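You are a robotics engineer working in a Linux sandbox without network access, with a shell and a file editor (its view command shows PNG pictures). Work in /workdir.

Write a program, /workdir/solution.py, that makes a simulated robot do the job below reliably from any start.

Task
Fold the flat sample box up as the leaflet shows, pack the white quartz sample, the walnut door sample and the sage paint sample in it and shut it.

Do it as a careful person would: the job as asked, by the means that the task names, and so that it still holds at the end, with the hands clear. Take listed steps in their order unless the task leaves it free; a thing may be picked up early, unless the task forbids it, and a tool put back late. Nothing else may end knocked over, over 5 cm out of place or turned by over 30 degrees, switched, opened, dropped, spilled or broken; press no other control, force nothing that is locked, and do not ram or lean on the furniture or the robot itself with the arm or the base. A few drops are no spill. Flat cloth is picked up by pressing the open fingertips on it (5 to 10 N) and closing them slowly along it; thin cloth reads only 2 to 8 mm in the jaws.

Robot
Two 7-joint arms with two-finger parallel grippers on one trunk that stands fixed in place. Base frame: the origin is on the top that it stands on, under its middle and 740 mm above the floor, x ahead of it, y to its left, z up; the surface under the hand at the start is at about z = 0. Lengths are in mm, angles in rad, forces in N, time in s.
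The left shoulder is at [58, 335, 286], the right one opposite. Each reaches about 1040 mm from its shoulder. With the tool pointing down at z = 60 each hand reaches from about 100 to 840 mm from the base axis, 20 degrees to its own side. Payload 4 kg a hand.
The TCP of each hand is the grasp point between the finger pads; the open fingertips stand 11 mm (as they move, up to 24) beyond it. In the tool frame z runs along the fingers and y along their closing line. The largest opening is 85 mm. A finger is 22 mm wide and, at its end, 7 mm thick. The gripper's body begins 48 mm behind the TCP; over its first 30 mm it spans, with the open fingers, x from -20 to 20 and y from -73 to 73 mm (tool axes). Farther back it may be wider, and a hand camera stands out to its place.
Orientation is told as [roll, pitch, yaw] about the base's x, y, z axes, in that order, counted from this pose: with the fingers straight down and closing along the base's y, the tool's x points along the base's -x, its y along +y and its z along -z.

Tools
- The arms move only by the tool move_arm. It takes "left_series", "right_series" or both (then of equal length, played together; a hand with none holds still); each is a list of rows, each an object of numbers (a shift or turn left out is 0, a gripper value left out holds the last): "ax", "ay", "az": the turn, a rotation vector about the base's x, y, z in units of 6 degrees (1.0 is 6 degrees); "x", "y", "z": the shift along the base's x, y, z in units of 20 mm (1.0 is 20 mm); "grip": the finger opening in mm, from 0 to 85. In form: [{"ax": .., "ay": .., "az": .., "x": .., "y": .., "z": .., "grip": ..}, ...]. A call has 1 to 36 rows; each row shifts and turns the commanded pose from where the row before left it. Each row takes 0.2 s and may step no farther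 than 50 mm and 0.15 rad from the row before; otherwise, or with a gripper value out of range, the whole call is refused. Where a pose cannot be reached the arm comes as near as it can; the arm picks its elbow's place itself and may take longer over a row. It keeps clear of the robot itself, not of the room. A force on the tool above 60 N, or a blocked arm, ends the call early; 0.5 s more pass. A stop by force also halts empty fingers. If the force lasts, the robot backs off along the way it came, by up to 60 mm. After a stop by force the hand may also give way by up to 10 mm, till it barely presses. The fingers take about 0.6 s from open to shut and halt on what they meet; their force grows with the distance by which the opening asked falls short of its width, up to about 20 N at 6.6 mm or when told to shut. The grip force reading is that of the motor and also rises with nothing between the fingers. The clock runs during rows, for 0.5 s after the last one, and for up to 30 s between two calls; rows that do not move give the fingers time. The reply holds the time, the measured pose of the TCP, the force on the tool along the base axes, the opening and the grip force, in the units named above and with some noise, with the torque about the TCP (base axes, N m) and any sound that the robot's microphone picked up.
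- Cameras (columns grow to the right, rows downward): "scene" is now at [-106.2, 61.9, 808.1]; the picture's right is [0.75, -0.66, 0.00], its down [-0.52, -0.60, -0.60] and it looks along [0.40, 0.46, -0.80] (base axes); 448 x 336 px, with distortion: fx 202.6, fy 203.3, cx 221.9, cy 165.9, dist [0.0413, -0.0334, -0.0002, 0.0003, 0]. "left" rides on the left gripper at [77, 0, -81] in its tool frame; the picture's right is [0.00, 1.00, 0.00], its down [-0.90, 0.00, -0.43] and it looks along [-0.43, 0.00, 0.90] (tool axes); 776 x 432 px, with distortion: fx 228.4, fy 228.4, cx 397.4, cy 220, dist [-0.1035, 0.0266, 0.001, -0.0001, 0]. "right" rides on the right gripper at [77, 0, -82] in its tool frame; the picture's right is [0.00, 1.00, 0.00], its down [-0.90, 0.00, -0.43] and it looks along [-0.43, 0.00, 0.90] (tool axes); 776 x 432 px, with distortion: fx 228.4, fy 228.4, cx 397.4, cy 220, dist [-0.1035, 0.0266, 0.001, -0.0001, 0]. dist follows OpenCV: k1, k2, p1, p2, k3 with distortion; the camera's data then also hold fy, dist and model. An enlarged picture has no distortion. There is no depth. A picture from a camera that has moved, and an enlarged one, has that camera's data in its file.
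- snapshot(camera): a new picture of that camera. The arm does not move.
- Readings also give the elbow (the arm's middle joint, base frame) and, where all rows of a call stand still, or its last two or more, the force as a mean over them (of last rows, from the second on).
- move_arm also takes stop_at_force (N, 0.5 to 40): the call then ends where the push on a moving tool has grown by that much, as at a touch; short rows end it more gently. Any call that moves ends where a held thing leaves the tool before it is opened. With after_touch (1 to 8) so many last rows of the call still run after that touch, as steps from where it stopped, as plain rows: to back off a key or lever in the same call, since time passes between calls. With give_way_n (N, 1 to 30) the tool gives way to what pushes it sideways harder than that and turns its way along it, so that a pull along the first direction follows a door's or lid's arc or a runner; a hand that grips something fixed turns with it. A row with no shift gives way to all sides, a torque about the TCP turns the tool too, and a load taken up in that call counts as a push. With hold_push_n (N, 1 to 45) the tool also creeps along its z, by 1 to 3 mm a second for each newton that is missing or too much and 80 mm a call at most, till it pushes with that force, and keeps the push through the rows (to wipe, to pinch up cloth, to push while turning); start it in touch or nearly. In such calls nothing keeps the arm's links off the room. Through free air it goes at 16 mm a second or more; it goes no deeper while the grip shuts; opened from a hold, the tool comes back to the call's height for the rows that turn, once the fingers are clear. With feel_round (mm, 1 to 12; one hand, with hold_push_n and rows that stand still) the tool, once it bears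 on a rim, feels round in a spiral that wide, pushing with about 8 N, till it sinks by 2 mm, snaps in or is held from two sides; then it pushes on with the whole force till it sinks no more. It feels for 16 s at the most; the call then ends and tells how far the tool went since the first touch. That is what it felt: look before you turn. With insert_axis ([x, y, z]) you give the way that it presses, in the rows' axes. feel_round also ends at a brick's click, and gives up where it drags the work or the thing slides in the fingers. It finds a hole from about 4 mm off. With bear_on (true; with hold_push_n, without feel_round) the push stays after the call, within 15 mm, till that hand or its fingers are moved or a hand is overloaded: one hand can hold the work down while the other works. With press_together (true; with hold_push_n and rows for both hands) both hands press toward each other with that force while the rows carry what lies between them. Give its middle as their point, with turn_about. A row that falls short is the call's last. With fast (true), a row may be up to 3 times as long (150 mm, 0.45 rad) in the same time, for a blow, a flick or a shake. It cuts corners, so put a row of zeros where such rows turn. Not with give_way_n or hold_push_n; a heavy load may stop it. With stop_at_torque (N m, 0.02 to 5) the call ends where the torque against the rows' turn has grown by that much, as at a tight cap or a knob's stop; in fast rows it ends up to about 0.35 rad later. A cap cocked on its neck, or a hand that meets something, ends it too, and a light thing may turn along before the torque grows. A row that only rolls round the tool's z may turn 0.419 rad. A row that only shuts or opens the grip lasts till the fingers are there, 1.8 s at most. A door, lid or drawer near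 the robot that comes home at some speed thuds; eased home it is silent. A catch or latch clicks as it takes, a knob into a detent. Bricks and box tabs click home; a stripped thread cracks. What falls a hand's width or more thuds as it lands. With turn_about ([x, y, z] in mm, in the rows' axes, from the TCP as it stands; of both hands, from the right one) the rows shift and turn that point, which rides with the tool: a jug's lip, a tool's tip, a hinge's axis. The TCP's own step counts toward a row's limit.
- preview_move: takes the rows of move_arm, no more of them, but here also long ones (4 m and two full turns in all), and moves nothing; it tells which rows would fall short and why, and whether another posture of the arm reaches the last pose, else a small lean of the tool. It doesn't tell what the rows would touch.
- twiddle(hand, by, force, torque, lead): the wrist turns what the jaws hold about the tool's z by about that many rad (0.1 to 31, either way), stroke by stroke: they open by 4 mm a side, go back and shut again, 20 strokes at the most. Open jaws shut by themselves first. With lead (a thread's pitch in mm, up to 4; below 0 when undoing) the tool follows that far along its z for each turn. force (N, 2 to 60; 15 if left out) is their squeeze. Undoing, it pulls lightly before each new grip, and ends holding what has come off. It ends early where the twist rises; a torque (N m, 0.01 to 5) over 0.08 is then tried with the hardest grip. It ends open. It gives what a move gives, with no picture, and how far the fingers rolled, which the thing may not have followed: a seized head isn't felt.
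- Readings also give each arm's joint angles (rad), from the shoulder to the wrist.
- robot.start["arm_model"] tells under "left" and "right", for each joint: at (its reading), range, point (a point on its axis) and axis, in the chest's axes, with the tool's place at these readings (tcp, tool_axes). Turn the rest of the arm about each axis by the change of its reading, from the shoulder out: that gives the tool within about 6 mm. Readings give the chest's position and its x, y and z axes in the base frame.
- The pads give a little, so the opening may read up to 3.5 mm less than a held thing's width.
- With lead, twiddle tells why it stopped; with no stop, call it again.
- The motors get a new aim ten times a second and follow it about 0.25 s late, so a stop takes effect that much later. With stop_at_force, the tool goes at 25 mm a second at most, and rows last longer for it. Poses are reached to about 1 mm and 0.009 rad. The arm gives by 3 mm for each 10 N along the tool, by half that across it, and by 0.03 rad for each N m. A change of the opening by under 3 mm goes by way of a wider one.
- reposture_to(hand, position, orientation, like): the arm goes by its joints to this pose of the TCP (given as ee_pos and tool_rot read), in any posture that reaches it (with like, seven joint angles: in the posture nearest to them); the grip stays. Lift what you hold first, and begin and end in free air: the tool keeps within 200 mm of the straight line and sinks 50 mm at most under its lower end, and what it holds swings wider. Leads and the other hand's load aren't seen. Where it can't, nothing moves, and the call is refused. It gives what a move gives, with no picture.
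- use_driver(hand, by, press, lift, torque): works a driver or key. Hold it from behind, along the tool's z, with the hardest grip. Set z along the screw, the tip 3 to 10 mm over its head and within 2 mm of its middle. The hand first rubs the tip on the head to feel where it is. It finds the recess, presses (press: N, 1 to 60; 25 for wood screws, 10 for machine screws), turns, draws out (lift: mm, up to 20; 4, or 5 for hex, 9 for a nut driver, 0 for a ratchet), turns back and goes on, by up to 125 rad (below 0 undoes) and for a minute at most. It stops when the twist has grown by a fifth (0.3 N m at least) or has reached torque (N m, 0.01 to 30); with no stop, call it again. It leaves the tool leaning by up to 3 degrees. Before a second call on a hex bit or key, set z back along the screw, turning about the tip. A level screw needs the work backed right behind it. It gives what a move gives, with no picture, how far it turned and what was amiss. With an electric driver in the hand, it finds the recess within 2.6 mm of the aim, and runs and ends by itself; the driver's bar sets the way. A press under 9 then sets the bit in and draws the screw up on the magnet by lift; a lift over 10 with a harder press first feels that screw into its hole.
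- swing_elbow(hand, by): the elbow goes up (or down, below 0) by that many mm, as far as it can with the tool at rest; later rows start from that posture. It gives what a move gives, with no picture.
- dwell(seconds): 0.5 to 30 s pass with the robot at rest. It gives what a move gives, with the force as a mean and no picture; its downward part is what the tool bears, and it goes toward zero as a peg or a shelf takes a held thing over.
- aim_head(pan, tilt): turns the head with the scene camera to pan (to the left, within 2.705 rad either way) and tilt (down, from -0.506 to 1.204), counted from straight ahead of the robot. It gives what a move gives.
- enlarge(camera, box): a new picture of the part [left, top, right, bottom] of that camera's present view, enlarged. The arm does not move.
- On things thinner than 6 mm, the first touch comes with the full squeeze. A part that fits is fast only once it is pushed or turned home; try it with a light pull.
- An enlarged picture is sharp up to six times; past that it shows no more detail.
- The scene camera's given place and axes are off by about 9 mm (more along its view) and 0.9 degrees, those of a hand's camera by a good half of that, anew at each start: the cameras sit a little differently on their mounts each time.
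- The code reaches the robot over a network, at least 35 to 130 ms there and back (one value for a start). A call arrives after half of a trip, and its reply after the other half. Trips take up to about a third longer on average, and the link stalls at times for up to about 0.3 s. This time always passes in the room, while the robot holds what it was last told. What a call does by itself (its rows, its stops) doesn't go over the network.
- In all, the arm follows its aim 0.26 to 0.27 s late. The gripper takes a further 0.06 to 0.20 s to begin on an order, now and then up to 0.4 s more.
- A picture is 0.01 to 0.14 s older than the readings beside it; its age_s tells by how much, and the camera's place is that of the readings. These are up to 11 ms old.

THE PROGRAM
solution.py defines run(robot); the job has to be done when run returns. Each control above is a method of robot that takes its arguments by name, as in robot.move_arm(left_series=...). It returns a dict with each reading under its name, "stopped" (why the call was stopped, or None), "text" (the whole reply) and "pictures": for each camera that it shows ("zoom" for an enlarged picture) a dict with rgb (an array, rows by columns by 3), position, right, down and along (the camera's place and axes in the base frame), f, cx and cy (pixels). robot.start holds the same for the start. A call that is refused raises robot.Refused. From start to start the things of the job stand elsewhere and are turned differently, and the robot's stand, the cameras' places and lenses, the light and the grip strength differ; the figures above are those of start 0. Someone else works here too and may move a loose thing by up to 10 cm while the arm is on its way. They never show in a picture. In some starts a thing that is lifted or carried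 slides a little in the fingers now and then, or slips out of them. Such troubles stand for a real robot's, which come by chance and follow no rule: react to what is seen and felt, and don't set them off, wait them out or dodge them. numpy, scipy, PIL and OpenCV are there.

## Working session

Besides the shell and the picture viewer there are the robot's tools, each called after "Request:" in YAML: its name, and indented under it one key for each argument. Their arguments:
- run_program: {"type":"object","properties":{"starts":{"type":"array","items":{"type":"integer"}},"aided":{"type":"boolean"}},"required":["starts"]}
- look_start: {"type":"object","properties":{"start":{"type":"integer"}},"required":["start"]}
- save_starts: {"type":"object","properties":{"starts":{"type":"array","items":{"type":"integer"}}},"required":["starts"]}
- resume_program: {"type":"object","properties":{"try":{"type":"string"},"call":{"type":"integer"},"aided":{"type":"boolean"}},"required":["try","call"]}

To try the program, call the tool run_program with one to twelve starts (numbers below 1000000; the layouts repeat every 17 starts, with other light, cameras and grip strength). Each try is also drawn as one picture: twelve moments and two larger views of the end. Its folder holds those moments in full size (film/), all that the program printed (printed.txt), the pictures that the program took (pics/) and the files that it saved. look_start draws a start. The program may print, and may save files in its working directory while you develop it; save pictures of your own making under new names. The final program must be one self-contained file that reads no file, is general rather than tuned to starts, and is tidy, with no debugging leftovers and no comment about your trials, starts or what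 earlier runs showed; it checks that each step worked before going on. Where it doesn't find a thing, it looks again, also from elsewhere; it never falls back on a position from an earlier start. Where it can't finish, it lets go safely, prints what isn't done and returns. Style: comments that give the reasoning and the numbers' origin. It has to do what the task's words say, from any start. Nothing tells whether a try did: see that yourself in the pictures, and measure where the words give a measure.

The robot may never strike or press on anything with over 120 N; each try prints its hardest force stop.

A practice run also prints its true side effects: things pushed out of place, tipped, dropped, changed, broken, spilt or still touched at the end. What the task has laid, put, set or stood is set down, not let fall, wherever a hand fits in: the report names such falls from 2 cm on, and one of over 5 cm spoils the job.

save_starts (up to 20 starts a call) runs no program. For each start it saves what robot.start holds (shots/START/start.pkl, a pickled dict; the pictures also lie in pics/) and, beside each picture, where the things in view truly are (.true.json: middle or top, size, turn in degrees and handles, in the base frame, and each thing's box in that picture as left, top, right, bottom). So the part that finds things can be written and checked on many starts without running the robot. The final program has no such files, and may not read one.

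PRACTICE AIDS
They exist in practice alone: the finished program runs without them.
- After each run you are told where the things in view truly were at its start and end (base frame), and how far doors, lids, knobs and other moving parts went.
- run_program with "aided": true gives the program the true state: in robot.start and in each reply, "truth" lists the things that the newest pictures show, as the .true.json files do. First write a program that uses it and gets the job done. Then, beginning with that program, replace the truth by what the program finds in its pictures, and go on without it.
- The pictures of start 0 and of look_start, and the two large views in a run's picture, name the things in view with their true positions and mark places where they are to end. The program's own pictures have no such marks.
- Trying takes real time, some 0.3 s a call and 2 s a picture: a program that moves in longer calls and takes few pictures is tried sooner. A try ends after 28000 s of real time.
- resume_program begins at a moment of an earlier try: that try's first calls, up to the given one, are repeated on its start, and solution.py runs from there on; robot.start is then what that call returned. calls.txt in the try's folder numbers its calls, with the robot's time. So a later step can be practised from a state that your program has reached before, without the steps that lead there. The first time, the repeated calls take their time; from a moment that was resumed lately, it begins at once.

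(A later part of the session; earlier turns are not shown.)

```bash
cd /workdir; cat dev/src/50_motion.py; sed -n 290,308p dev/src/65_crew.py; cat dev/replay.py; cat dev/watch.py
```

```text
# --------------------------------------------------------------------------- moving

def tool_pose(reply, hand):
    return (np.array(reply[hand + "_ee_pos"], float),
            Rotation.from_euler("xyz", reply[hand + "_tool_rot"]).as_matrix() @ TOOL_DOWN)


class Hands:
    """Sends paths of TCP poses to the robot and keeps its newest readings."""

    def __init__(self, robot):
        self.robot, self.reply = robot, robot.start
        self.arms = {hand: Arm(robot.start, hand) for hand in HANDS}
        self.aim = {hand: self.pose(hand) for hand in HANDS}  # rows count from the last aim
        self.passed = 0  # how many of its poses the last stopped move had passed
        self.grip = {hand: min(self.width(hand), 85.0) for hand in HANDS}
        self.clicks = 0  # how many have been heard

    def call(self, control, **arguments):
        try:
            reply = getattr(self.robot, control)(**arguments)
        except self.robot.Refused as refusal:
            raise NoRoute(f"the robot refused: {refusal}")
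        self.clicks += "".join(re.findall(r"heard:.*", reply["text"])).count("click")
        return reply

    def pose(self, hand):
        return tool_pose(self.reply, hand)

    def joints(self, hand):
        return np.array(self.reply[hand + "_joint angles"], float)

    def force(self, hand):
        return np.array(self.reply[hand + "_ft_force"], float)

    def give(self, hand):
        return self.arms[hand].give(self.joints(hand))[1]

    def width(self, hand):
        return float(self.reply[hand + "_grip_width"])

    def move(self, hand, P, R=None, opening=None, step=45.0, angle=0.14, **options):
        """Goes through the poses in rows of at most `step` mm; tells why it stopped, if it did."""
        P = np.reshape(P, (-1, 3))
        R = np.broadcast_to(self.aim[hand][1] if R is None else R, (len(P), 3, 3))
        opening = np.broadcast_to(self.grip[hand] if opening is None else opening, len(P))
        keys = (np.vstack([self.aim[hand][0], P]), np.concatenate([self.aim[hand][1][None], R]))
        numbers = densify(*keys, np.arange(len(P) + 1), step, angle)[2]
        P, R, opening = densify(*keys, np.r_[self.grip[hand], opening], step, angle)
        done = 0
        while done < len(P):
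            rows, (at, facing) = [], self.aim[hand]
            for k in range(done, min(done + 36, len(P))):
                values = np.r_[(P[k] - at) / 20, np.degrees(rotvec(R[k] @ facing.T)) / 6]
                rows.append(dict(zip(("x", "y", "z", "ax", "ay", "az"), values.tolist())))
                # The jaws take a step of under 3 mm by way of a wider opening, so gather those.
                change = abs(opening[k] - self.grip[hand])
                if change >= 3.5 or (change > 1.5 and k == len(P) - 1):
                    rows[-1]["grip"] = self.grip[hand] = float(np.clip(opening[k], 0, 85))
                at, facing = P[k], R[k]
            done += len(rows)
            self.reply = self.call("move_arm", **{hand + "_series": rows}, **options)
            self.aim[hand] = at, facing
            why = self.reply["stopped"] or ("out of reach" in self.reply["text"] and "out of reach")
            # A stop or a kept push shifts the robot's aim; in free air it is where the hand is.
            astray = (np.linalg.norm(self.force(hand)) < 3
                      and np.linalg.norm(self.pose(hand)[0] - at) > 3)
            if why or astray or "hold_push_n" in options:
                self.aim[hand] = self.pose(hand)
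            if why:
                row = re.search(r"in row (\d+)", why)
                at_row = done - len(rows) + (int(row.group(1)) - 1 if row else 0)
                self.passed = int(np.ceil(numbers[min(at_row, len(P) - 1)] - 1e-6)) - 1
                self.grip[hand] = float(opening[min(at_row, len(P) - 1)])
                return why
        return None

    def must_move(self, hand, P, R=None, opening=None, **options):
        why = self.move(hand, P, R, opening, **options)
        if why:
            raise Trouble(f"the {hand} hand was stopped: {why}")

    def glide(self, hand, P, R, opening, **options):
        """A move in which card may come and go between the fingers.

        The robot stops when it does, as if it had dropped something; the path then goes on.
        """
        for _ in range(8):
            why = self.move(hand, P, R, opening, **options)
            if not why or "left the tool" not in why:
                break
            P, R, opening = P[self.passed:], R[self.passed:], opening[self.passed:]
        return why

    def work(self, hand, P, R, opening, **options):
        why = self.glide(hand, P, R, opening, **options)
        if why:
            raise Trouble(f"the {hand} hand was stopped: {why}")

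    def shift(self, hand, by, **options):
        return self.move(hand, self.aim[hand][0] + by, **options)

    def wait(self, hand, rows=2, **options):
        """Rows that stand still: the arm catches up, and the force is read as a mean."""
        return self.move(hand, np.tile(self.aim[hand][0], (rows, 1)), **options)

    def settle(self, hand, position):
        """Makes up for the arm's give: shifts the aim till the TCP itself is in this position."""
        for _ in range(3):
            short = position - self.pose(hand)[0]
            if np.linalg.norm(short) > 1:
                self.work(hand, np.tile(self.aim[hand][0] + np.clip(short, -6, 6), (3, 1)),
                          np.tile(self.aim[hand][1], (3, 1, 1)), [self.grip[hand]] * 3)

    def bear_down(self, hand, force, rows, sideways=np.zeros(3), **options):
        """Presses down with up to this force, and sideways with that; tells the force it took.

        The arm gives aslant, and pressing straight down would drag the box along. So the tool
        creeps the way that the arm gives.
        """
        joints, give = self.arms[hand].give(self.joints(hand))
        axis = unit(give @ -UP)
        force = min(force, MOST_GIVE / np.linalg.norm(joints @ UP))
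        for push in force * np.array([1, 0.85, 0.7]):
            to = self.aim[hand][0] + give @ (sideways + self.force(hand) * [1, 1, 0])
            if not self.move(hand, [to] * rows, hold_push_n=float((sideways - push * UP) @ axis),
                             insert_axis=axis.tolist(), **options):
                break
        return self.force(hand)[2]

    def set_grip(self, hand, opening):
        self.grip[hand] = float(opening)
        self.reply = self.call("move_arm", **{hand + "_series": [{"grip": float(opening)}]})

    def reposture(self, hand, q):
        _, _, P, R = self.arms[hand].forward(q)
        angles = Rotation.from_matrix(R @ TOOL_DOWN).as_euler("xyz")
        self.reply = self.call("reposture_to", hand=hand, position=P.tolist(),
                               orientation=angles.tolist(), like=q.tolist())
        self.aim[hand] = self.pose(hand)
        if self.reply["stopped"]:
            raise Trouble(f"the {hand} arm was stopped: {self.reply['stopped']}")

    def travel(self, hand, goal, around, rng, opening=None, load=0.0):
        """Takes an arm through free air to the posture `goal`; False if there is no route.

        What it holds reaches no farther than `load` from the TCP. Where the robot refuses a route
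        as too near to itself, a wider one is sought.
        """
        for berth in (0, 25, 50):
            body = Solids((c, A, h, r + berth) for c, A, h, r in ROBOT_BODY.items[2:] if berth)
            try:
                return self.take_route(hand, goal, around + body, rng, opening, load)
            except NoRoute:
                continue
        return False

    def take_route(self, hand, goal, around, rng, opening, load):
        arm = self.arms[hand]
        widths = {self.grip[hand], self.grip[hand] if opening is None else opening}

        def room_of(q):
            _, _, at, facing = arm.forward(q)
            rooms = [posture_room(arm, q, width, around) for width in widths]
            rooms.append(200 * (-facing[..., 2, 2] - 0.2))  # the hand keeps hanging
            if load:
                rooms.append(np.minimum(around.distance(at), at[..., 2]) - load)
            return np.min(rooms, axis=0)

        start = self.joints(hand)
        route = find_route(arm, start, goal, room_of, rng)
        if route is None:
            return False
        line = np.vstack([joint_line(a, b, 0.06)[1:] for a, b in zip(route, route[1:])])
        _, _, P, R = arm.forward(line)
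        # Rows are three times as quick as reposture_to, but the elbow then goes its own way.
        drifted, kept = arm.follow(start, P, R)
        rest = joint_line(drifted[-1], goal)
        least = min(MARGIN + 4, room_of(np.array([start, goal])).min() - 3)
        if (kept.all() and np.abs(goal - drifted[-1]).max() < 0.8
                and room_of(np.vstack([drifted, rest])).min() > least):
            # Near things, the elbow is checked every few rows and put back if it has strayed.
            links = arm.spheres(drifted, 0)[:, len(HAND_RADII):]
            keys = row_indices(P, R)
            rows = 8 if (around.distance(links) - LINK_RADII).min() < 50 else len(keys)
            for part in np.array_split(keys, -(-len(keys) // rows)):
                self.must_move(hand, P[part], R[part], opening, step=49.0, angle=0.148)
                if part[-1] < keys[-1] and np.abs(self.joints(hand) - drifted[part[-1]]).max() > 0.1:
                    self.reposture(hand, drifted[part[-1]])
            if np.abs(self.joints(hand) - goal).max() > 0.05:
                self.reposture(hand, goal)
        else:
            if opening is not None and abs(opening - self.grip[hand]) > 1:
                self.set_grip(hand, opening)
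            for a, b in zip(route, route[1:]):
                # In short pieces, so that it has no cause to pick a path of its own.
                _, _, P, _ = arm.forward(joint_line(a, b))
                pieces = int(np.linalg.norm(np.diff(P, axis=0), axis=1).sum() / 250) + 1
                for q in np.linspace(a, b, pieces + 1)[1:]:
                    self.reposture(hand, q)
        return True


def row_indices(P, R):
    """Thins a finely cut path out to the poses that one row each can reach."""
    keys, last = [0], 0
    for k in range(1, len(P) - 1):
        turned = np.linalg.norm(rotvec(R[k + 1] @ R[last].T))
        if np.linalg.norm(P[k + 1] - P[last]) > 48 or turned > 0.145:
            keys.append(k)
            last = k
    return keys + [len(P) - 1]
        P, rot = self.hands.pose(self.holder)
        spots = step.hold.tips[:, -1]
        balls = (self.arms[self.holder].spheres(self.hands.joints(self.holder), 0) - t) @ R
        return (np.linalg.norm(spots - R.T @ (P + TIP * rot[:, 2] - t), axis=1).min() < 20
                and (step.hold.beside.distance(balls) - RADII)[FINGER_SPHERES:].min() > 6)

    def take_places(self, step):
        """Puts one hand on the box and the other at the start of its stroke; returns that hand
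        and the choice of its way."""
        room, place = self.obstacles(), self.seen.place
        pairs = step.pairs(self.arms, place, room)
        if self.hold_suits(step) and pairs:
            hand = OTHER[self.holder]
            best = max(step.rate_work(self.arms, h, place, room, MARGIN)[2].max(initial=-1e3)
                       for h in HANDS)
            way = self.join(step.work, step.rate_work(self.arms, hand, place, room, MARGIN), best - 14)
            if way is not None:
                self.look_at_box(hand)
                return hand, step.work.choices[way]
"""A Job on the kinematic mock, in a state that a real try has saved."""
import sys; sys.path.insert(0,'/workdir/dev')
from mock import *
def records(run,k):
    out=[]
    with open(f'/workdir/runs/{run}_start{k}/data.pkl','rb') as f:
        while True:
            try: d=pickle.load(f)
            except Exception: break
            if d['tag']!='view': out.append(d)
    return out
def resumed(run,k,t,tag='==',verbose=True):
    d=min((d for d in records(run,k) if d['tag']==tag),key=lambda d:abs(d['time']-t)); st=d['state']
    m=Mock(0); m.k=k; m.start={**st['start'],**st['reply']}; m.arms={h:Arm(st['start'],h) for h in HANDS}; m.wall=600
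    m.q={h:np.array(st['reply'][h+'_joint angles']) for h in HANDS}; m.w=dict(st['grip']); m.F={h:np.array(st['reply'][h+'_ft_force']) for h in HANDS}
    m.out=install(m,verbose); job=Job(m); e=job.seen; Job.survey=lambda s:None
    e.room=Room(Solids(st['furniture']),st['edges']); e.box=Thing(BOX_PRISMS,'card',panel_frames,st['place'],st['angles'])
    e.loose,e.packed,e.heights,job.todo,job.holder,job.hands.clicks=st['loose'],st['packed'],st['heights'],st['todo'],st['holder'],st['clicks']
    return m,job
if __name__=='__main__':
    m,job=resumed(sys.argv[1],int(sys.argv[2]),float(sys.argv[3])); job.fold_and_pack(); print(*m.out)

# ---- dev only: logs the true state beside what the program believes
import time, pickle, traceback
np.set_printoptions(suppress=True, precision=1, linewidth=200)
LOG = open('log.txt', 'w')
def log(*a):
    print(*a, file=LOG); LOG.flush()
I = lambda v: ','.join(f'{int(round(x))}' for x in v)
SHORT = lambda n: ''.join(w[0] for w in n.replace('lid flap','f l a p').split()) if ' ' in n else n
TRUTH = {}; LAST = {}; NOW = [0]
def take_truth(r):
    NOW[0] = r.get('time_s', NOW[0])
    for t in r.get('truth') or []: TRUTH[t['name'].replace('flat sample box ', '')] = t
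def true_place(n='flat sample box'):
    b = TRUTH[n]; return np.array([*b['centre'][:2], b['yaw']-90.*(n == 'flat sample box')])
def true_angles():
    return {n: t['now'] for n, t in TRUTH.items() if 'now' in t}
def changed():
    if 'flat sample box' not in TRUTH: return ''
    now = {SHORT(n): f'{a:.0f}' for n, a in sorted(true_angles().items())}
    now['box'] = f"{I(true_place())}t{TRUTH['flat sample box']['tilt']}"
    now.update({n[:2].upper(): I(true_place(n)) + f"z{TRUTH[n]['centre'][2]:.0f}" for n in BERTHS if n in TRUTH})
    out = ' '.join(f'{n}={a}' for n, a in now.items() if LAST.get(n, '0') != a and (a != '-0' or n in LAST and LAST[n] not in ('0', '-0'))); LAST.update(now); return out
def note(self, tag, hand):
    if tag in ('let go', 'released'): return
    h = self.hands; R, t = placed(self.seen.place); P, rot = h.pose(hand)
    log(f"{NOW[0]:5.0f} {tag} {hand[0]} tip={I(R.T@(P+tip_reach(h.width(hand))*rot[:,2]-t))} e={I(R.T@(P-h.aim[hand][0]))} F={I(R.T@h.force(hand))} w={h.width(hand):.0f} oF={I(R.T@h.force(OTHER[hand]))}", changed())
def trace(self, *a):
    more = []; e = self.seen
    if a[0] == 'look':
        ta = true_angles()
        if 'flat sample box' in TRUTH:
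            d = inside(true_place(), e.place); d[2] = wrap(d[2])
            more = ['err', d, ' '.join(f'{SHORT(n)}{e.angles.get(n, 0) - v:+.0f}' for n, v in ta.items() if abs(e.angles.get(n, 0) - v) > 3.5), changed()]
        else: more = [I(e.place), ' '.join(f'{SHORT(n)}{v:.0f}' for n, v in e.angles.items() if abs(LAST.get(n, 0) - v) > 3)]; LAST.update(e.angles)
    if a[0] in ('sample', 'laid', 'missing', 'TROUBLE'): more = [changed()]
    if a[0] == '==': more = [f'call {CALLS[0]} cpu {time.process_time():.0f}']
    log(f'{NOW[0]:5.0f}', *[np.round(x, 1) if isinstance(x, (float, np.ndarray)) else x for x in a], *more)
    if a[0] == 'TROUBLE': note(self, 'trouble', 'left'); note(self, 'trouble', 'right')
    if a[0] in ('==', 'TROUBLE'): keep(tag=a[0], state=state_of(self))
Job.note, Job.trace = note, trace
def state_of(job):
    e = job.seen
    return dict(mounts=e.mounts, greys=e.greys, edges=e.room.edges, furniture=e.room.furniture.items, leaflet=e.leaflet.place, place=e.place, angles=e.angles, loose=e.loose, packed=e.packed, heights=e.heights,
                todo=job.todo, holder=job.holder, clicks=job.hands.clicks, grip=job.hands.grip, reply={**job.hands.reply, 'pictures': {}}, call=CALLS[0], start={**job.hands.robot.start, 'pictures': {}})
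def keep(**more):
    with open('data.pkl', 'ab') as f: pickle.dump(dict(truth=dict(TRUTH), time=NOW[0], **more), f)
CALLS = [0]
def call(self, control, _inner=Hands.call, **k):
    r = _inner(self, control, **k); take_truth(r); CALLS[0] += 1
    for l in r['text'].split('\n'):
        if l.startswith('heard') or 'stopped in' in l and 'stop_at_force' not in k or 'blocked' in l or 'limit' in l: log('      HEARD', f"{NOW[0]:.0f}", l[:130])
    return r
Hands.call = call
def view(self, camera, reply=None, _inner=Eyes.view):
    reply = reply or self.hands.call('snapshot', camera=camera); p = reply['pictures'][camera]
    keep(tag='view', camera=camera, reply={**reply, 'pictures': {camera: {**p, 'rgb': cv2.imencode('.png', p['rgb'])[1]}}}, hands={**self.hands.reply, 'pictures': {}},
         prior=self.box and dict(place=self.place, angles=self.angles, loose=self.loose, packed=self.packed, heights=self.heights))
    return _inner(self, camera, reply)
Eyes.view = view
def run(robot, _inner=run):
    take_truth(robot.start)
    try: _inner(robot)
    except Exception: log(traceback.format_exc()); raise
    robot.dwell(seconds=3)
    for c in HANDS: take_truth(robot.snapshot(camera=c))
    log('END', NOW[0], changed())
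```

```bash
cd /workdir; cat dev/src/60_eyes.py; cat dev/src/30_box.py | sed -n 1,111p
```

```text
# --------------------------------------------------------------------------- what is where

def rectangle(x, y):
    return np.array([(-x, -y, 0), (x, -y, 0), (x, y, 0), (-x, y, 0)], float)


BOX_PRISMS = Prisms([outline(name) for name in PANELS], CARD, 6.0)
# The inner wall's two tabs stand out by 3 mm.
BOX_PRISMS.point[(BOX_PRISMS.point[:, 0] == INNER_END) & (np.abs(np.abs(BOX_PRISMS.point[:, 1]) - 50.5) < 16), 0] += 3
SAMPLE_PRISM = Prisms([rectangle(*SAMPLE_HALF[:2])], 2 * SAMPLE_HALF[2], 5.0)
SAMPLE_TOP = Prisms([rectangle(*SAMPLE_HALF[:2])], 0.2, 5.0)
# The leaflet, measured in pictures: a sheet that leans back by 30 degrees over a flat foot.
# Its frame: origin under the foot's middle, y to the back.
SHEET_PRISM = Prisms([rectangle(209.5, 152.5)], 2.0, 10.0)
SHEET_FRAME = turn(EX, 60.0), np.array([0.0, -20.0, 132.0])
FOOT_PRISM = Prisms([rectangle(210, 97)], 4.0, 50.0)
LEAFLET_SOLIDS = Solids([solid(SHEET_FRAME[1], (210, 153, 0), SHEET_FRAME[0], 4),
                         solid((0, 0, 0), (210, 96, 0), rounding=4),
                         solid((0, 20, 80), (170, 0, 80), rounding=20)])


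def lying(prisms, place, height=0.0, kind=None):
    return Thing(prisms, kind, lambda _: {0: (np.eye(3), height * UP)}, place, {})


def body_spheres():
    """The robot's fixed parts as strings of spheres."""
    centres, radii = [], []
    for middle, axes, half, rounding in ROBOT_BODY.items[:-1]:
        along = np.argmax(half)
        for t in np.linspace(-1, 1, int(half[along] / 12) + 2):
            centres.append(middle + t * half[along] * axes[:, along])
            radii.append(rounding + np.sort(half)[1])
    return np.array(centres), np.array(radii)


def best_rectangle(weights):
    """Rows and columns of the block round the middle of an array that has the greatest sum."""
    middle = len(weights) // 2
    bounds = [[middle - 8, middle + 8], [middle - 8, middle + 8]]
    for axis in (0, 1) * 4:
        low, high = bounds[1 - axis]
        running = np.r_[0, np.cumsum(np.moveaxis(weights, axis, 0)[:, low:high].sum(1))]
        bounds[axis] = [running[:middle].argmin(), middle + running[middle:].argmax()]
    return running[bounds[1][1]] - running[bounds[1][0]], bounds


def sample_thing(name, place, floor):
    """What shows of a sample. On the table, the white one's flanks are as grey as the table."""
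    kind = name.split()[0]
    if kind == "white" and not floor:
        return lying(SAMPLE_TOP, place, 2 * SAMPLE_HALF[2], kind)
    return lying(SAMPLE_PRISM, place, floor, kind)


class Eyes:
    """Finds the table, the leaflet, the box and the samples in pictures, and keeps track of them."""

    def __init__(self, hands):
        self.hands = hands
        self.mounts = {camera: np.zeros(6) for camera in CAMERAS}
        self.greys = {}  # the table's tones in each camera
        self.room = self.leaflet = self.box = None
        self.loose = {}  # the place of each sample that is not packed
        self.packed = {}  # the places of the others, in the box's frame
        self.heights = dict.fromkeys(BERTHS, 0.0)  # of each sample's underside

    @property
    def place(self):
        return self.box.place

    @property
    def angles(self):
        return self.box.angles

    @property
    def samples(self):
        return {**self.loose, **{name: outside(self.place, spot) for name, spot in self.packed.items()}}

    def sample_solids(self, but=None):
        return Solids(sample_solid(spot) for name, spot in self.samples.items() if name != but)

    # ---- pictures

    def view(self, camera, reply=None):
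        """The picture that a reply holds, or a new one."""
        reply = reply or self.hands.call("snapshot", camera=camera)
        centres, radii = [[part] for part in body_spheres()]
        for hand, arm in self.hands.arms.items():
            readings = reply if hand + "_ee_pos" in reply else self.hands.reply
            centres.append(arm.spheres(readings[hand + "_joint angles"], readings[hand + "_grip_width"]))
            radii.append(RADII)
        view = View(camera, reply["pictures"][camera], self.mounts[camera],
                    (np.vstack(centres), np.concatenate(radii)))
        self.prepare([view], "box")
        return view

    def head_views(self, pans):
        """Pictures of the table from the head, turned to these sides."""
        for pan in pans:
            self.hands.call("aim_head", pan=float(pan), tilt=1.1)
            yield self.view("scene")

    def lens(self, hand):
        """The place of a hand's camera in the tool's frame."""
        start = self.hands.robot.start
        P, R = tool_pose(start, hand)
        return R.T @ (start["pictures"][hand]["position"] - P)

    def prepare(self, views, subject):
        """Readies pictures for a look at one thing: all the others are in its way."""
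        things = {name: lying(SAMPLE_PRISM, spot, self.heights[name])
                  for name, spot in self.samples.items()}
        if self.leaflet:
            things.update(leaflet=self.leaflet, foot=lying(FOOT_PRISM, self.leaflet.place))
        if self.box:
            things["box"] = self.box
        for view in views:
            depths = {name: thing.depth(view) for name, thing in things.items()}
            ground = view.ground()
            # The robot stands on the table: till the edges are known, the grey round it counts.
            table = self.room.on_table(ground) > 0 if self.room else np.linalg.norm(ground, axis=1) < 450
            tone = tones(view.log[::GRID, ::GRID]).reshape(-1, 3)
            grey = (table & np.isinf(np.min([view.robot, *depths.values()], 0)) & (tone[:, 2] > 3.8)
                    & (np.abs(tone[:, 0]) < 0.22) & (np.abs(tone[:, 1]) < 0.16))
            if grey.sum() > 150:
                # Until the leaflet is found, its lighter and warmer paper is among these pixels.
                self.greys[view.camera] = np.percentile(tone[grey], 50 if self.leaflet else 25, axis=0)
            others = [depth for name, depth in depths.items() if name != subject]
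            view.prepare(np.min([view.robot, *others], 0), None if subject in BERTHS else table,
                         self.greys.get(view.camera, (0, 0, 4.9)))

    # ---- the first look round

    def find_leaflet(self, views):
        """The leaflet stands within reach, and faces the robot more than not."""
        places = lattice(np.zeros(3), (850, 850, 177), (20, 20, 6))
        back = (turn(UP, places[:, 2]) @ EY * places)[:, :2].sum(1)
        places = places[(back > 100) & (np.hypot(*places[:, :2].T) < 850)]
        leaflet = Thing(SHEET_PRISM, "paper", lambda _: {0: SHEET_FRAME}, np.zeros(3), {})
        self.prepare(views, "leaflet")
        leaflet.search(views, places, overhead=True)
        self.leaflet = leaflet

    def find_blank(self, views):
        places = lattice(np.zeros(3), (800, 800, 177), (20, 20, 6))
        box = Thing(BOX_PRISMS, "card", panel_frames, np.zeros(3), {})
        self.prepare(views, "box")
        box.search(views, places[self.room.on_table(places) > 30], overhead=True)
        self.box = box

    def seek_box(self, views):
        """Looks for the box near where it was, and then as far off as it may have been moved."""
        self.prepare(views, "box")
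        for reach in ((0, 0, 0), (120, 120, 36)):
            box = self.box.changed()
            box.search(views, lattice(box.place, reach, (20, 20, 6)))
            box.fit(views, {"place": 10}, (6, 4))
            if box.borne_out(views, 4) > 0.6:
                self.box = box
                return True
        return False

    def calibrate(self, close, far):
        """Fits the blank's place and the cameras' mounts to pictures taken from several sides;
        tells if they all agree then."""
        for reaches in ((10, 7, 5, 3), (3, 2, 1.5, 1.5)):
            self.prepare(close, "box")
            self.box.fit(close, {"place": 15}, reaches, HANDS)
        self.prepare(far, "box")
        self.box.fit(far, {"place": 0.1}, (20, 12, 8), ["scene"])
        return min(self.box.borne_out([view]) for view in close) > 0.7

    def follow_leaflet(self, views):
        self.prepare(views, "leaflet")
        self.leaflet.fit(views, {"place": 15}, (14, 8, 5, 3))
        return np.mean(self.leaflet.agreement(views, 3)[2] > 0.45) > 0.6

    def find_room(self, views, spare):
        """The table is the rectangle round the robot that holds the most grey; a wall rises from
        the edge behind the leaflet. The furniture is taken as larger by `spare`."""
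        cell, half = 8.0, 150
        points = np.stack([*np.mgrid[-half:half + 1, -half:half + 1] * cell,
                           np.zeros((2 * half + 1,) * 2)], -1)
        self.prepare(views, None)
        grey, brown = (sum(view.sample(view.evidence(kind), points) * 1200 * view.origin[2]
                           / ((points - view.origin) ** 2).sum(-1) for view in views)
                       for kind in ("table", "card"))
        weights = np.clip(grey, -1, 1) - 0.03  # what no picture shows is not counted on
        if not self.box:  # what is brown may then be the blank as well as a floor or a wall
            weights[brown > 0] = -0.25
        weights[(LEAFLET_SOLIDS.moved(*placed(self.leaflet.place)).distance(points) < 0)] = 0.5
        found = []
        for yaw in self.leaflet.place[2] + np.arange(-40, 40, 0.5):
            matrix = cv2.getRotationMatrix2D((half, half), -yaw, 1.0)
            found.append((*best_rectangle(cv2.warpAffine(np.float32(weights), matrix, weights.shape)), yaw))
        _, bounds, yaw = max(found, key=lambda fit: fit[0])
        axes = turn(UP, yaw)
        edges = [(*sign * axes[:2, axis], sign * (bounds[axis][sign > 0] - half - 0.5) * cell)
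                 for axis in (0, 1) for sign in (-1, 1)]
        wall = solid(axes[:, 1] * (edges[3][2] + 500), (3000, 500, 3000), axes, 4)
        furniture = Solids([wall]) + LEAFLET_SOLIDS.moved(*placed(self.leaflet.place))
        self.room = Room(Solids((c, A, h, r + spare) for c, A, h, r in furniture.items), edges)

    # ---- keeping track of the box

    def follow_box(self, views, worked=()):
        """Fits the box to new pictures; tells if they leave no doubt about it.

        `worked` holds a row of possible settings for each hinge that a stroke has turned. The
        other hinges only creep, and the box shifts by a few mm under a stroke.
        """
        self.prepare(views, "box")
        names = [name for options in worked for name in options[0]]
        skipped = [number for name in names for number in riding_on(name)]
        doubts = {"place": 6, **{name: 1.5 for name, angle in self.angles.items() if abs(angle) > 3}}
        box = self.box.changed()
        box.fit(views, doubts, (9, 6, 3), skipped=skipped)
        margins = [box.turn_to_fit(views, options) for options in worked]
        doubts = box.fit(views, {**doubts, **dict.fromkeys(names, 4)}, (3, 2, 1.5))
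        hits, misses = box.tally(views, 1.5)
        self.debug = margins, doubts, (hits, misses), box
        if misses > 0.7 * hits + 8:
            raise Moved("the box is not where it was")
        if hits < 1.5 * misses + 6:
            return False
        self.box = box
        return min(margins, default=9) > 4 and doubts["place"] < 1.2 and all(doubts[name] < 3 for name in names)

    # ---- the samples

    def likely_spots(self, name, views):
        """The places of patches with a sample's colour and about its size, the likeliest first."""
        kind, found = name.split()[0], []
        # How much lighter white is than the table depends on the shadows and on the exposure.
        for view, level in itertools.product(views, (0.0, 0.5, 1.0, 1.5) if kind == "white" else (0.0,)):
            mask = np.uint8(view.likeness(kind) > level)
            for border in cv2.findContours(mask, cv2.RETR_LIST, cv2.CHAIN_APPROX_NONE)[0]:
                if len(border) < 14:
                    continue
                corners = view.ground(border, SAMPLE_HALF[2] * (1 + (kind == "white")))
                middle, sides, yaw = cv2.minAreaRect(np.float32(corners[:, :2]))
                spot = np.array([*middle, yaw + 90 * (sides[1] > sides[0])])
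                misfit = np.abs(np.log((np.sort(sides)[::-1] + 1) / (2 * SAMPLE_HALF[:2]))).sum()
                if misfit < 0.9 and self.room.on_table(spot) > -20 and view.sees(np.array([*middle, 40.0])):
                    found.append((misfit + np.linalg.norm(corners[0] - view.origin) / 1000, spot))
        spots = []
        for _, spot in sorted(found, key=lambda entry: entry[0]):
            if all(np.linalg.norm((spot - other)[:2]) > 15 for other in spots):
                spots.append(spot)
        return spots[:8]

    def colour_share(self, name, view, spot):
        """How much of a sample's top has its colour, were it on this spot; None if it is not in
        good sight. A low camera sees too little of the top, and a far one sees it too coarsely."""
        face = lattice(np.zeros(3), (40, 16, 0), (10, 8, 1)) + (self.heights[name] + 21) * UP
        face = on_places(face, spot)
        ray, shown = face.mean(0) - view.origin, view.sees(face)
        if np.linalg.norm(ray) > min(-1.9 * ray[2], 650) or shown.mean() < 0.5:
            return None
        return np.mean(view.sample(view.likeness(name.split()[0]), face[shown]) > 0)

    def fit_sample(self, name, view, spot):
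        """Notes a sample's place if the picture shows its colour and its outline near this spot."""
        thing = sample_thing(name, spot, self.heights[name])
        if (self.colour_share(name, view, spot) is None
                or thing.fit([view], {"place": 10}, (12, 8, 5, 3, 2))["place"] > 2.5
                or thing.borne_out([view], 1.5) < 0.72
                or (self.colour_share(name, view, thing.place) or 0) < 0.6):
            return False
        yaw = self.loose.get(name, spot)[2]
        self.loose[name] = np.r_[thing.place[:2], yaw + wrap(thing.place[2] - yaw, 180)]
        return True

    def follow_sample(self, name, views):
        """Looks for a sample where it was, and then anywhere in these pictures; True if found."""
        def fits(spot):
            nearest = sorted(views, key=lambda view: np.linalg.norm(view.origin - spot * [1, 1, 0]))
            return any(self.fit_sample(name, view, spot) for view in nearest)

        self.prepare(views, name)
        return name in self.loose and fits(self.loose[name]) or any(map(fits, self.likely_spots(name, views)))

    def is_gone(self, name, view):
        """Whether a picture clearly shows that a sample is not on its spot."""
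        self.prepare([view], name)
        share = self.colour_share(name, view, self.loose[name])
        return share is not None and share < 0.4

    def least_seen(self, views):
        """The spots of the table that these pictures show worst, the nearest to the robot first."""
        spots = lattice(np.zeros(3), (1000, 1000, 0), (100, 100, 1))
        spots = spots[self.room.on_table(spots) > 0]
        spots = spots[(self.room.solids.distance(spots) > 20) & (np.linalg.norm(spots, axis=1) < 900)]
        near = np.min([np.where(view.sees(spots + 22 * UP), np.linalg.norm(spots - view.origin, axis=1), 2e3)
                       for view in views], 0)
        return spots[np.argsort(np.linalg.norm(spots, axis=1) / 3 - near)]


# --------------------------------------------------------------------------- the box

# The blank, measured in pictures of it. Its frame: origin under the middle of the floor,
# x toward the front wall, z up. The card is 3 mm thick and creases in its middle plane.
CARD = 3.0
FLOOR_X, FLOOR_Y, WALL = 96.5, 91.5, 50.0
TOP_X, INNER_X, INNER_END = 147.7, 154.4, 201.0
LID_X, FLAP_X, FLAP_END = -147.6, -330.8, -373.4
LID_Y, WING_END = 87.7, 129.6
EAR_X, EAR = 93.0, 58.5
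SIDES = {"left": -1, "right": 1}


def make_panels():
    """name: parent, a point of the crease, the way from it to the free edge, the outline."""
    def mirrored(half):
        return half + [(x, -y) for x, y in reversed(half)]

    panels = {
        "floor": (None, (0, 0), (1, 0), mirrored([(-FLOOR_X, FLOOR_Y), (FLOOR_X, FLOOR_Y)])),
        "front wall": ("floor", (FLOOR_X, 0), (1, 0),
                       mirrored([(FLOOR_X, FLOOR_Y), (TOP_X, FLOOR_Y)])),
        "wall top": ("front wall", (TOP_X, 0), (1, 0), mirrored([(TOP_X, 88), (INNER_X, 88)])),
        "inner wall": ("wall top", (INNER_X, 0), (1, 0),
                       mirrored([(INNER_X, 88), (INNER_END, 85.5)])),
        "back wall": ("floor", (-FLOOR_X, 0), (-1, 0),
                      mirrored([(LID_X, FLOOR_Y), (-FLOOR_X, FLOOR_Y)])),
        "lid": ("back wall", (LID_X, 0), (-1, 0), mirrored([(FLAP_X, LID_Y), (LID_X, LID_Y)])),
        "lid flap": ("lid", (FLAP_X, 0), (-1, 0), mirrored([(FLAP_END, 69.5), (FLAP_X, 81.5)])),
    }
    for side, s in SIDES.items():
        hinge, edge = s * FLOOR_Y, s * (FLOOR_Y + WALL)
        panels[side + " side"] = ("floor", (0, hinge), (0, s), [
            (-EAR_X, hinge), (EAR_X, hinge), (EAR_X, edge), (-EAR_X, edge)])
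        for end, e in (("front", 1), ("back", -1)):
            panels[f"{side} {end} ear"] = (side + " side", (e * EAR_X, s * 116), (e, 0), [
                (e * x, s * y) for x, y in [(EAR_X, 94), (EAR_X + EAR, 94), (EAR_X + EAR, 129),
                                            (133, 140), (EAR_X, 140)]])
        panels[side + " lid wing"] = ("lid", (-265, s * LID_Y), (0, s), [
            (x, s * y) for x, y in [(-154.5, LID_Y), (-156, 97), (-170, 112.5), (-201, WING_END),
                                    (-307, WING_END), (-324, LID_Y)]])
    return panels


PANELS = make_panels()
PANEL_NUMBER = {name: number for number, name in enumerate(PANELS)}
EARS = [name for name in PANELS if name.endswith("ear")]
WINGS = [side + " lid wing" for side in SIDES]
ROLL = ["front wall", "wall top", "inner wall"]
LID_FLAPS = ["lid flap"] + WINGS
BACK, LID_LENGTH, LID_REACH = -LID_X - FLOOR_X, LID_X - FLAP_X, -FLAP_X - FLOOR_X


def crease(name):
    """A point of a panel's crease, the way to its free edge and the axis that folds it up."""
    _, point, out, _ = PANELS[name]
    out = np.array([*out, 0.0])
    return np.array([*point, CARD / 2]), out, np.cross(out, UP)


def riding_on(name):
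    """The numbers of a panel and of all that hang on it."""
    return [PANEL_NUMBER[name]] + [number for other in PANELS if PANELS[other][0] == name
                                   for number in riding_on(other)]


def outline(name, height=CARD / 2):
    return np.array([(x, y, height) for x, y in PANELS[name][3]], float)


def panel_frames(angles):
    """For each panel the rotation and shift from its flat place to its folded one."""
    frames = {"floor": (np.eye(3), np.zeros(3))}
    for name, (parent, *_) in PANELS.items():
        if parent:
            point, _, axis = crease(name)
            R, t = frames[parent]
            fold = turn(axis, angles.get(name, 0.0))
            frames[name] = (R @ fold, t + R @ (point - fold @ point))
    return frames


def raised_solids(angles, without=()):
    """The panels that stand off the table, in the box's frame."""
    items = []
    for name, (R, t) in panel_frames(angles).items():
        flat = outline(name)
        if name not in without and (flat @ R.T + t)[:, 2].max() > 6:
            low, high = flat.min(0), flat.max(0)
            items.append(solid(R @ (low + high) / 2 + t, (high - low) / 2, R, CARD / 2))
    return Solids(items)


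def standing_walls(angles):
    """The walls by which a hand could take the box."""
    walls = [side + " side" for side in SIDES if 70 < angles.get(side + " side", 0) < 120]
    return walls + ["front wall"] * int(angles.get("wall top", 0) > 75)


def box_points(angles, spacing=22.0, names=PANELS):
    """Points all along the panels' edges, in the box's frame."""
    frames, points = panel_frames(angles), []
    for name in names:
        R, t = frames[name]
        corners = outline(name) @ R.T + t
        for a, b in zip(corners, np.roll(corners, -1, 0)):
            count = int(np.linalg.norm(b - a) / spacing) + 1
            points.append(np.linspace(a, b, count, endpoint=False))
    return np.vstack(points)
```

```bash
cd /workdir; cat dev/mock.py; cat dev/x10.py; cat dev/mockall.sh dev/build.sh dev/lg.sh; cat /tmp/d.py
```

```text
"""Kinematic stand-in for the robot: catches code errors and planning dead ends offline."""
import os; os.environ['OMP_NUM_THREADS']=os.environ['OPENBLAS_NUM_THREADS']='1'
import copy, pickle, json, sys, time, glob
os.chdir('/workdir/tmp')
src = open('/workdir/tmp/mock_solution.py').read()
G = {'__name__': 'solution'}; exec(compile(src, '/workdir/tmp/mock_solution.py', 'exec'), G); globals().update({k: v for k, v in G.items() if k != '__name__'})
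np.set_printoptions(suppress=True, precision=1, linewidth=200)
class Mock:
    class Refused(Exception): pass
    def __init__(s, k):
        s.start = pickle.load(open(f'/workdir/shots/{k}/start.pkl', 'rb')); s.T = {}; s.k = k
        for c in ('scene', 'left', 'right'):
            for x in json.load(open(f'/workdir/shots/{k}/pics/000_{c}.true.json'))['things']: s.T[x['name']] = x
        s.start['truth'] = list(s.T.values()); s.start.setdefault('text', '')
        s.arms = {h: Arm(s.start, h) for h in HANDS}; s.q = {h: np.array(s.start[h+'_joint angles']) for h in HANDS}
        s.w = {h: 85. for h in HANDS}; s.F = {h: np.zeros(3) for h in HANDS}; s.t = 0; s.calls = 0
    def set(s, name, a):
        n = 'flat sample box '+name; s.T[n] = {**s.T.get(n, {'name': n}), 'now': a}
    def reply(s, stopped=None):
        s.calls += 1; r = {'stopped': stopped, 'text': stopped or '', 'time_s': s.t, 'truth': list(s.T.values()), 'pictures': {}}
        for h in HANDS:
            _, _, P, R = s.arms[h].forward(s.q[h])
            r.update({h+'_ee_pos': P, h+'_tool_rot': Rotation.from_matrix(R@TOOL_DOWN).as_euler('xyz'), h+'_joint angles': s.q[h], h+'_ft_force': s.F[h], h+'_grip_width': s.w[h]})
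        return r
    def move_arm(s, left_series=None, right_series=None, **o):
        why = None
        for h, rows in [x for x in (('left', left_series), ('right', right_series)) if x[1]]:
            assert len(rows) <= 36
            _, _, P, R = s.arms[h].forward(s.q[h])
            for r in rows:
                d = 20*np.array([r.get(k, 0) for k in 'xyz']); v = np.radians(6)*np.array([r.get('a'+k, 0) for k in 'xyz'])
                assert np.linalg.norm(d) <= 50 and np.linalg.norm(v) <= 0.15 or o.get('fast'), (d, v)
                P = P+d; R = Rotation.from_rotvec(v).as_matrix()@R
                for _ in range(6): s.q[h], e = s.arms[h].step(s.q[h], P, R)
                if e > 0.004 or s.arms[h].joint_room(s.q[h]) < 0: why = 'out of reach (mock)'
                if 'grip' in r: assert 0 <= r['grip'] <= 85; s.w[h] = r['grip'] or s.held
            s.F[h] = UP*o.get('hold_push_n', 0)
        s.t += 0.2*len(left_series or right_series)+0.6
        return s.reply(why or ('touch' if 'stop_at_force' in o and (s.touch or s.held == 47 and s.w[h] == 47) else None))
    touch = False; held = 0
    def reposture_to(s, hand, position, orientation, like):
        s.t += 0.8+2.86*np.abs(np.array(like)-s.q[hand]).max(); s.q[hand] = np.array(like); return s.reply()
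    def snapshot(s, camera): return s.reply()
    def dwell(s, seconds): s.t += seconds; return s.reply()
def install(m, verbose=False):
    """Lets the mock's world follow what the program means to do."""
    out = []
    def survey(self):
        e, T = self.seen, m.T
        for t in KNOWN.get(m.k % 17, []): T.setdefault(t['name'], t)
        e.room, _, m.wall = truth_room(T); b = T['flat sample box']
        e.box = Thing(BOX_PRISMS, 'card', panel_frames, [*b['centre'][:2], b['yaw'] - 90], {})
        e.loose = {n: np.array([*T[n]['centre'][:2], T[n]['yaw']], float) for n in BERTHS}
        for h in HANDS: self.hands.shift(h, max(OVER_LEAFLET - self.hands.pose(h)[0][2], 0) * UP, step=25.0)
    def trace(self, *a):
        if verbose: print(*a)
        if a[0] == '==': out.append(f"{a[1][:2]}{m.t:.0f}"); m.state = snapshot(self)
        if a[0] == 'way': out[-1] += a[1][0]; self.hands.clicks += 2 * (self.todo[0][0] == 'seat')
        if a[0] == 'TROUBLE':
            out.append(f'!!{a[1]}')
            if sum(o.startswith('!!') for o in out) == 1: pickle.dump((snapshot(self), m.state), open(f'fail{m.k}.pkl', 'wb'))
    def snapshot(job):
        e = job.seen; return copy.deepcopy((m.q, m.w, m.F, job.todo, job.holder, e.place, e.angles, e.loose, e.packed, e.heights, job.hands.clicks))
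    def slide(self, *a):
        m.held = 3; r = inner['slide'](self, *a); m.held = 0; x, y, w = self.seen.place
        out.append(f'[{(x+y)*.707:.0f},{(x-y)*.707:.0f},{wrap(w-45):.0f}]' if m.wall < 500 else f'[{x:.0f},{y:.0f},{w:.0f}]'); return r
    def carry(self, name, hand, *a):
        m.held = 47; r = inner['carry'](self, name, hand, *a); m.held = 0
        if r: out.append(f'({name[:2]}{hand[0]}{"" if a[-1] else "^"})')
        return r
    Job.survey, Job.trace, Job.slide, Job.carry, Job.note = survey, trace, slide, carry, lambda *a: None
    Eyes.view = lambda *a: 1; Eyes.follow_box = Eyes.follow_sample = lambda *a: True; Eyes.is_gone = lambda *a: False; Eyes.head_views = lambda *a: []
    def grip_wall(self, *a):
        m.held = 3; inner['grip_wall'](self, *a); m.held = 0
    def drag(self, by):
        inner['drag'](self, by); out.append(f'<drag {by[0]:.0f},{by[1]:.0f}>')
    Job.grip_wall, Job.drag = grip_wall, drag; Eyes.seek_box = lambda *a: True
    Job.lift_edge = lambda *a: 60; Job.find_missing = lambda s: s.missing.clear()
    return out
inner = dict(slide=Job.slide, carry=Job.carry, grip_wall=Job.grip_wall, drag=Job.drag)
def failed(k, before=False):
    """The job as it stood at its first failure."""
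    m = Mock(k); install(m, True); job = Job(m); job.survey(); e = job.seen
    m.q, m.w, m.F, job.todo, job.holder, e.box.place, e.box.angles, e.loose, e.packed, e.heights, job.hands.clicks = pickle.load(open(f'fail{k}.pkl', 'rb'))[before]
    h = job.hands; h.reply = m.reply(); h.aim = {x: h.pose(x) for x in HANDS}; h.grip = dict(m.w); m.state = None
    return m, job
if __name__ == '__main__':
    for k in map(int, sys.argv[1:]):
        m = Mock(k); t0 = time.time(); out = install(m); G['print'] = lambda s: out.append(s[:60])
        G['run'](m); print(k, ' '.join(out), f'calls {m.calls} cpu {time.time()-t0:.0f}', flush=True)
def drag_test(job):
    hands, seen = job.hands, job.seen
    ways = hold_ways([(0, 0)], Solids())
    hand = 'left'
    n, sw, sc, _ = ways.rate(job.arms[hand], seen.place, seen.room.solids, Solids(), MARGIN)
    for i in range(len(n)):
        f = job.posture_for(hand, ways.path(n[i], seen.place), sw[i], job.obstacles())
        if f: break
    log('way', ways.choices[n[i]]); job.go_to(hand, f[0], 0); job.look_at_box(hand)
    P, R, _ = ways.path(n[i], seen.place); T = placed(seen.place)[0]; job.note('start', hand)
    for opening in (0, 80):
        for force in (5, 15):
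            hands.must_move(hand, P[1] + 25 * UP, R[0], opening); hands.wait(hand, 3)
            hands.move(hand, P[1] - 5 * UP, step=5., stop_at_force=3.)
            hands.wait(hand, 6, hold_push_n=float(force)); job.note(f'o{opening} f{force} down', hand)
            for d in (T @ [25, 0, 0], T @ [-25, 0, 0], T @ [0, 25, 0], T @ [0, -25, 0]):
                hands.move(hand, [hands.aim[hand][0] + d] * 3, step=5., hold_push_n=float(force)); job.note('moved', hand)
            if opening:
                for a in (10, -10):
                    hands.move(hand, [hands.aim[hand][0]] * 3, turn(UP, a) @ hands.aim[hand][1], angle=0.04, hold_push_n=float(force)); job.note('turned', hand)
    hands.must_move(hand, P[0], R[0], 0); job.find_box()
def roll_front(self, name, hand, choice):
    hands = self.hands
    lines = roll_lines(self.seen.angles)
    P, R, opening = self.in_room(jaw_poses(name, lines, *choice))
    hands.work(hand, P[:2], R[:2], opening[:2], step=20.0)
    for k in range(2, len(P) - 3):
        hands.work(hand, P[k:k+1], R[k:k+1], opening[k:k+1], step=8.0, angle=0.07); self.note(f"r{k} {I(lines[k])}", hand)
    hands.work(hand, P[-3:-2], R[-3:-2], opening[-3:-2], step=8.0, angle=0.07)
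    hands.settle(hand, P[-3]); self.note("settled", hand)
    hands.work(hand, P[-2:-1] + (hands.aim[hand][0] - P[-3]) * UP, R[-2:-1], opening[-2:-1], step=4.0)
    hands.set_grip(hand, 0); hands.wait(hand, 6); self.note("squeezed", hand)
    for _ in range(2):
        hands.set_grip(hand, 14); self.note("eased", hand)
        hands.move(hand, hands.aim[hand][0] + 16 * UP, step=6.); self.note("risen", hand)
        hands.set_grip(hand, 0); self.note("regripped", hand)
        hands.move(hand, hands.aim[hand][0] - 16 * UP, step=3.); self.note("dragged", hand)
    hands.set_grip(hand, 26); self.note("opened", hand)
    hands.work(hand, P[-1:], R[-1:], opening[-1:], step=20.0)
Job.roll_front = roll_front
def survey(self, _inner=Job.survey):
    _inner(self); drag_test(self); self.todo = self.todo[:11]
Job.survey = survey
#!/bin/bash
# usage: mockall.sh starts...
cd /workdir; cat dev/src/*.py dev/truthroom.py > tmp/mock_solution.py
printf '%s\n' "$@" | xargs -P2 -I{} sh -c 'python3 dev/mock.py {} 2>&1 | tail -4' 
#!/bin/bash
# usage: build.sh [extra dev files...]
cd /workdir; cat dev/src/*.py "$@" > solution.py; python3 -m py_compile solution.py
#!/bin/bash
# usage: lg.sh run start from to
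awk -v a=$3 -v b=$4 '{t=($1=="HEARD")?$2:$1} t+0>=a && t+0<=b' /workdir/runs/$1_start$2/log.txt | grep -v " lift [lr] " | sed -E 's/ oF=-?[01],-?[01],-?[01]( |$)/ /; s/; the commanded.*//; s/ \(the readings.*//' | cut -c1-190
import sys; sys.path.insert(0,'/workdir/dev')
from replay import *
m,job=resumed('067',66,765,'TROUBLE'); e=job.seen; h=job.hands
print(job.holder,{x:(h.pose(x)[0],h.joints(x).round(2)) for x in HANDS})
for x in HANDS: print(x,posture_room(job.arms[x],h.joints(x),h.grip[x],job.around(x)),posture_room(job.arms[x],h.joints(x),h.grip[x],job.obstacles()+job.box_solids()))
it=Hands.travel
def travel(self,hand,goal,*a,**k):
    t=time.time(); r=it(self,hand,goal,*a,**k); print('travel',hand,goal.round(1),r,round(time.time()-t,1)); return r
Hands.travel=travel
try: job.attempt()
except Trouble as t: print(t)
m,job=resumed('067',66,532,'TROUBLE'); e=job.seen; h=job.hands
print(job.holder,{x:(h.pose(x)[0],h.joints(x).round(2),job.arms[x].joint_room(h.joints(x))) for x in HANDS})
```

```bash
cd /workdir; cat tmp/mock_solution.py | wc -l; cat dev/src/*.py dev/truthroom.py > tmp/mock_solution.py; dev/lg.sh 067 66 690 900; time dev/py /tmp/d.py 2>&1 | tail -40
```

```text
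3296
  693 look 1 err [-0.1 -0.9 -0.2] rfe+4 fw=35 box=294,401,-112t0
  700 bear l tip=0,0,7 e=0,0,0 F=-1,1,40 w=0 
  707 look 1 err [-0.  -0.6 -0.2]  
  707 way right (0, 0, -1)
      HEARD 716 stopped in row 32 (right hand): the held thing left the tool
  717 rolled r tip=82,0,24 e=-1,0,7 F=1,0,7 w=31 oF=0,1,39 fw=90 iw=40 lfe=91 rfe=91 wt=98
      HEARD 718 stopped in row 3 (right hand): the held thing left the tool
      HEARD 720 stopped in row 3 (right hand): the held thing left the tool
  723 settled r tip=83,0,4 e=-1,0,-1 F=-4,0,-2 w=30 oF=0,1,40 fw=89 iw=59 lfe=90 rfe=90 wt=97
  729 squeezed r tip=94,0,6 e=1,0,0 F=0,0,0 w=10 oF=0,0,40 fw=90 iw=108 wt=72
  762 look 4 err [-0.1  0.1 -0.3]  iw=100 wt=79
  762 done r tip=132,-31,167 e=0,0,0 F=0,0,1 w=85 oF=1,0,40 
  762 == seat front wall call 405 cpu 52
  762 score 81.6
  765 TROUBLE the left arm finds no place to wait in box=293,401,-112t0
  765 trouble l tip=1,-1,84 e=0,0,-1 F=1,0,0 w=0 
  765 trouble r tip=132,-31,167 e=0,0,0 F=0,0,0 w=85 
  765 score 81.6
  765 slide [ 294.1  401.1 -112.3] [234.1 421.1 -89.8] 8 1
  765 TROUBLE the left arm finds no place to wait in 
  765 trouble l tip=1,-1,84 e=0,0,0 F=1,0,0 w=0 
  765 trouble r tip=132,-31,167 e=0,0,0 F=0,0,0 w=85 
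  765 score 81.6
  765 slide [ 294.1  401.1 -112.3] [314.1 381.1 -89.8] 7 1
  765 TROUBLE the left arm finds no place to wait in 
  765 trouble l tip=1,-1,84 e=0,0,0 F=1,0,0 w=0 
  765 trouble r tip=132,-31,167 e=0,0,0 F=0,0,0 w=85 
  765 score 81.6
  765 slide [ 294.1  401.1 -112.3] [334.1 381.1 -89.8] 8 1
  765 TROUBLE the left arm finds no place to wait in 
  765 trouble l tip=1,-1,84 e=0,0,0 F=1,0,0 w=0 
  765 trouble r tip=132,-31,167 e=0,0,0 F=0,0,0 w=85 
  765 score 81.6
  765 slide [ 294.1  401.1 -112.3] [294.1 401.1 -89.8] 7 1
  765 TROUBLE the left arm finds no place to wait in 
  765 trouble l tip=1,-1,84 e=0,0,0 F=1,0,0 w=0 
  765 trouble r tip=132,-31,167 e=0,0,0 F=0,0,0 w=85 
  765 score 81.6
  765 slide [ 294.1  401.1 -112.3] [274.1 401.1 -89.8] 7 1
  765 TROUBLE the left arm finds no place to wait in 
  765 trouble l tip=1,-1,84 e=0,0,0 F=1,0,0 w=0 
  765 trouble r tip=132,-31,167 e=0,0,0 F=0,0,0 w=85 
  765 score 81.6
  765 slide [ 294.1  401.1 -112.3] [ 354.1  381.1 -112.3] 6 1
  805 sample True [-1.6 -1.6  0. ] 
  807 sample False [2.1 1.9 0. ] 
  811 grasped l tip=-379,203,6 e=0,0,1 F=1,-1,2 w=48 WH=622,672,42z10
  816 down l tip=-457,62,6 e=0,0,0 F=0,-1,-3 w=48 WH=522,798,42z10
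  819 laid [-0.3  1.4 -0.3] False 
  827 look 1 err [ 0.2 -0.3 -0.4]  
  834 gripped r tip=93,0,26 e=0,0,1 F=0,0,0 w=10 wt=80
  836 slid r tip=88,64,26 e=0,-1,1 F=0,1,-2 w=10 box=354,382,-112t0
  839 look 1 err [-0.6 -0.4 -0.5]  iw=99 box=354,381,-112t0
  845 look 1 err [-1.2 -0.6 -0.4]  
  845 way right (0, 0, -1)
      HEARD 848 heard: click, click
  852 seated r tip=92,0,53 e=0,0,0 F=0,1,29 w=0 iw=89 wt=90
  853 look 1 err [-1.9 -0.5 -0.4]  fw=89 lid=0 box=350,374,-112t0
  853 done r tip=93,0,61 e=0,0,0 F=0,-1,-1 w=0 
  853 == crease lid flap call 446 cpu 178
  853 score -inf
  853 slide [ 350.3  376.  -112.4] [ 190.3  136.  -112.4] 22 1
  859 look 1 err [ 0.2  1.2 -0.5]  
  865 gripped r tip=45,90,27 e=0,-1,1 F=0,1,1 w=3 bw=0 box=350,375,-113t0
  870 slid r tip=325,32,26 e=0,-1,0 F=0,0,1 w=3 box=189,138,-113t0
  873 look 1 err [ 1.3 -0.   0.1]  
  881 look 1 err [-0.2  0.5  0.2]  
  888 bear r tip=-175,0,2 e=0,0,0 F=0,1,34 w=0 
  893 look 1 err [-1.4 -1.4  0.1]  
  893 way left (0, 0, 1)
  896 bear r tip=-174,2,2 e=0,0,0 F=7,2,33 w=0 
None {'left': (array([291.5, 411.4, 105.5]), array([-0.8,  0.4,  0. ,  2.3, -0.5,  0.8, -0.5])), 'right': (array([212.7, 289.6, 177.5]), array([ 1.4,  0.8, -0. ,  1.2,  0.2,  1.1, -1. ]))}
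left 24.383468627929688 24.768417358398438
right 24.383468627929688 25.542953491210938
score 81.58352661132812
travel left [-0.8 -0.4  0.   1.8  0.   1.5 -0.4] False 1.3
travel left [-0.5 -0.4  0.   1.8  0.   1.5 -0.4] False 1.3
travel left [-0.  -0.2  0.   1.   0.   1.8 -0.4] False 1.4
travel left [ 0.3 -0.2  0.   1.   0.   1.8 -0.4] False 1.3
travel left [-0.3 -0.2  0.   1.   0.   1.8 -0.4] False 1.4
travel left [-0.5 -0.2  0.   1.   0.   1.8 -0.4] False 1.3
travel left [ 0.5 -0.2  0.   1.   0.   1.8 -0.4] False 1.3
travel left [-0.8 -0.2  0.   1.   0.   1.8 -0.4] False 1.3
travel left [ 0.8 -0.2  0.   1.   0.   1.8 -0.4] False 1.3
travel left [ 1.  -0.2  0.   1.   0.   1.8 -0.4] False 1.3
travel left [ 1.6 -0.2  0.   1.   0.   1.8 -0.4] False 1.2
travel left [ 1.8 -0.4  0.   1.8  0.   1.5 -0.4] False 1.2
travel left [ 2.1 -0.4  0.   1.8  0.   1.5 -0.4] False 1.2
travel left [ 2.4 -0.4  0.   1.8  0.   1.5 -0.4] False 1.2
the left arm finds no place to wait in
None {'left': (array([268. , 448.7, 433.7]), array([-0.5, -0.3, -0. ,  1.8, -0. ,  1.5,  1.3]), np.float64(81.45599999999999)), 'right': (array([162.7, 409.6, 100.8]), array([ 1.4,  1.1, -0.1,  0.7,  0. ,  1.1,  0.3]), np.float64(96.3135))}
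real	0m18.772s
user	0m18.101s
sys	0m0.141s
```

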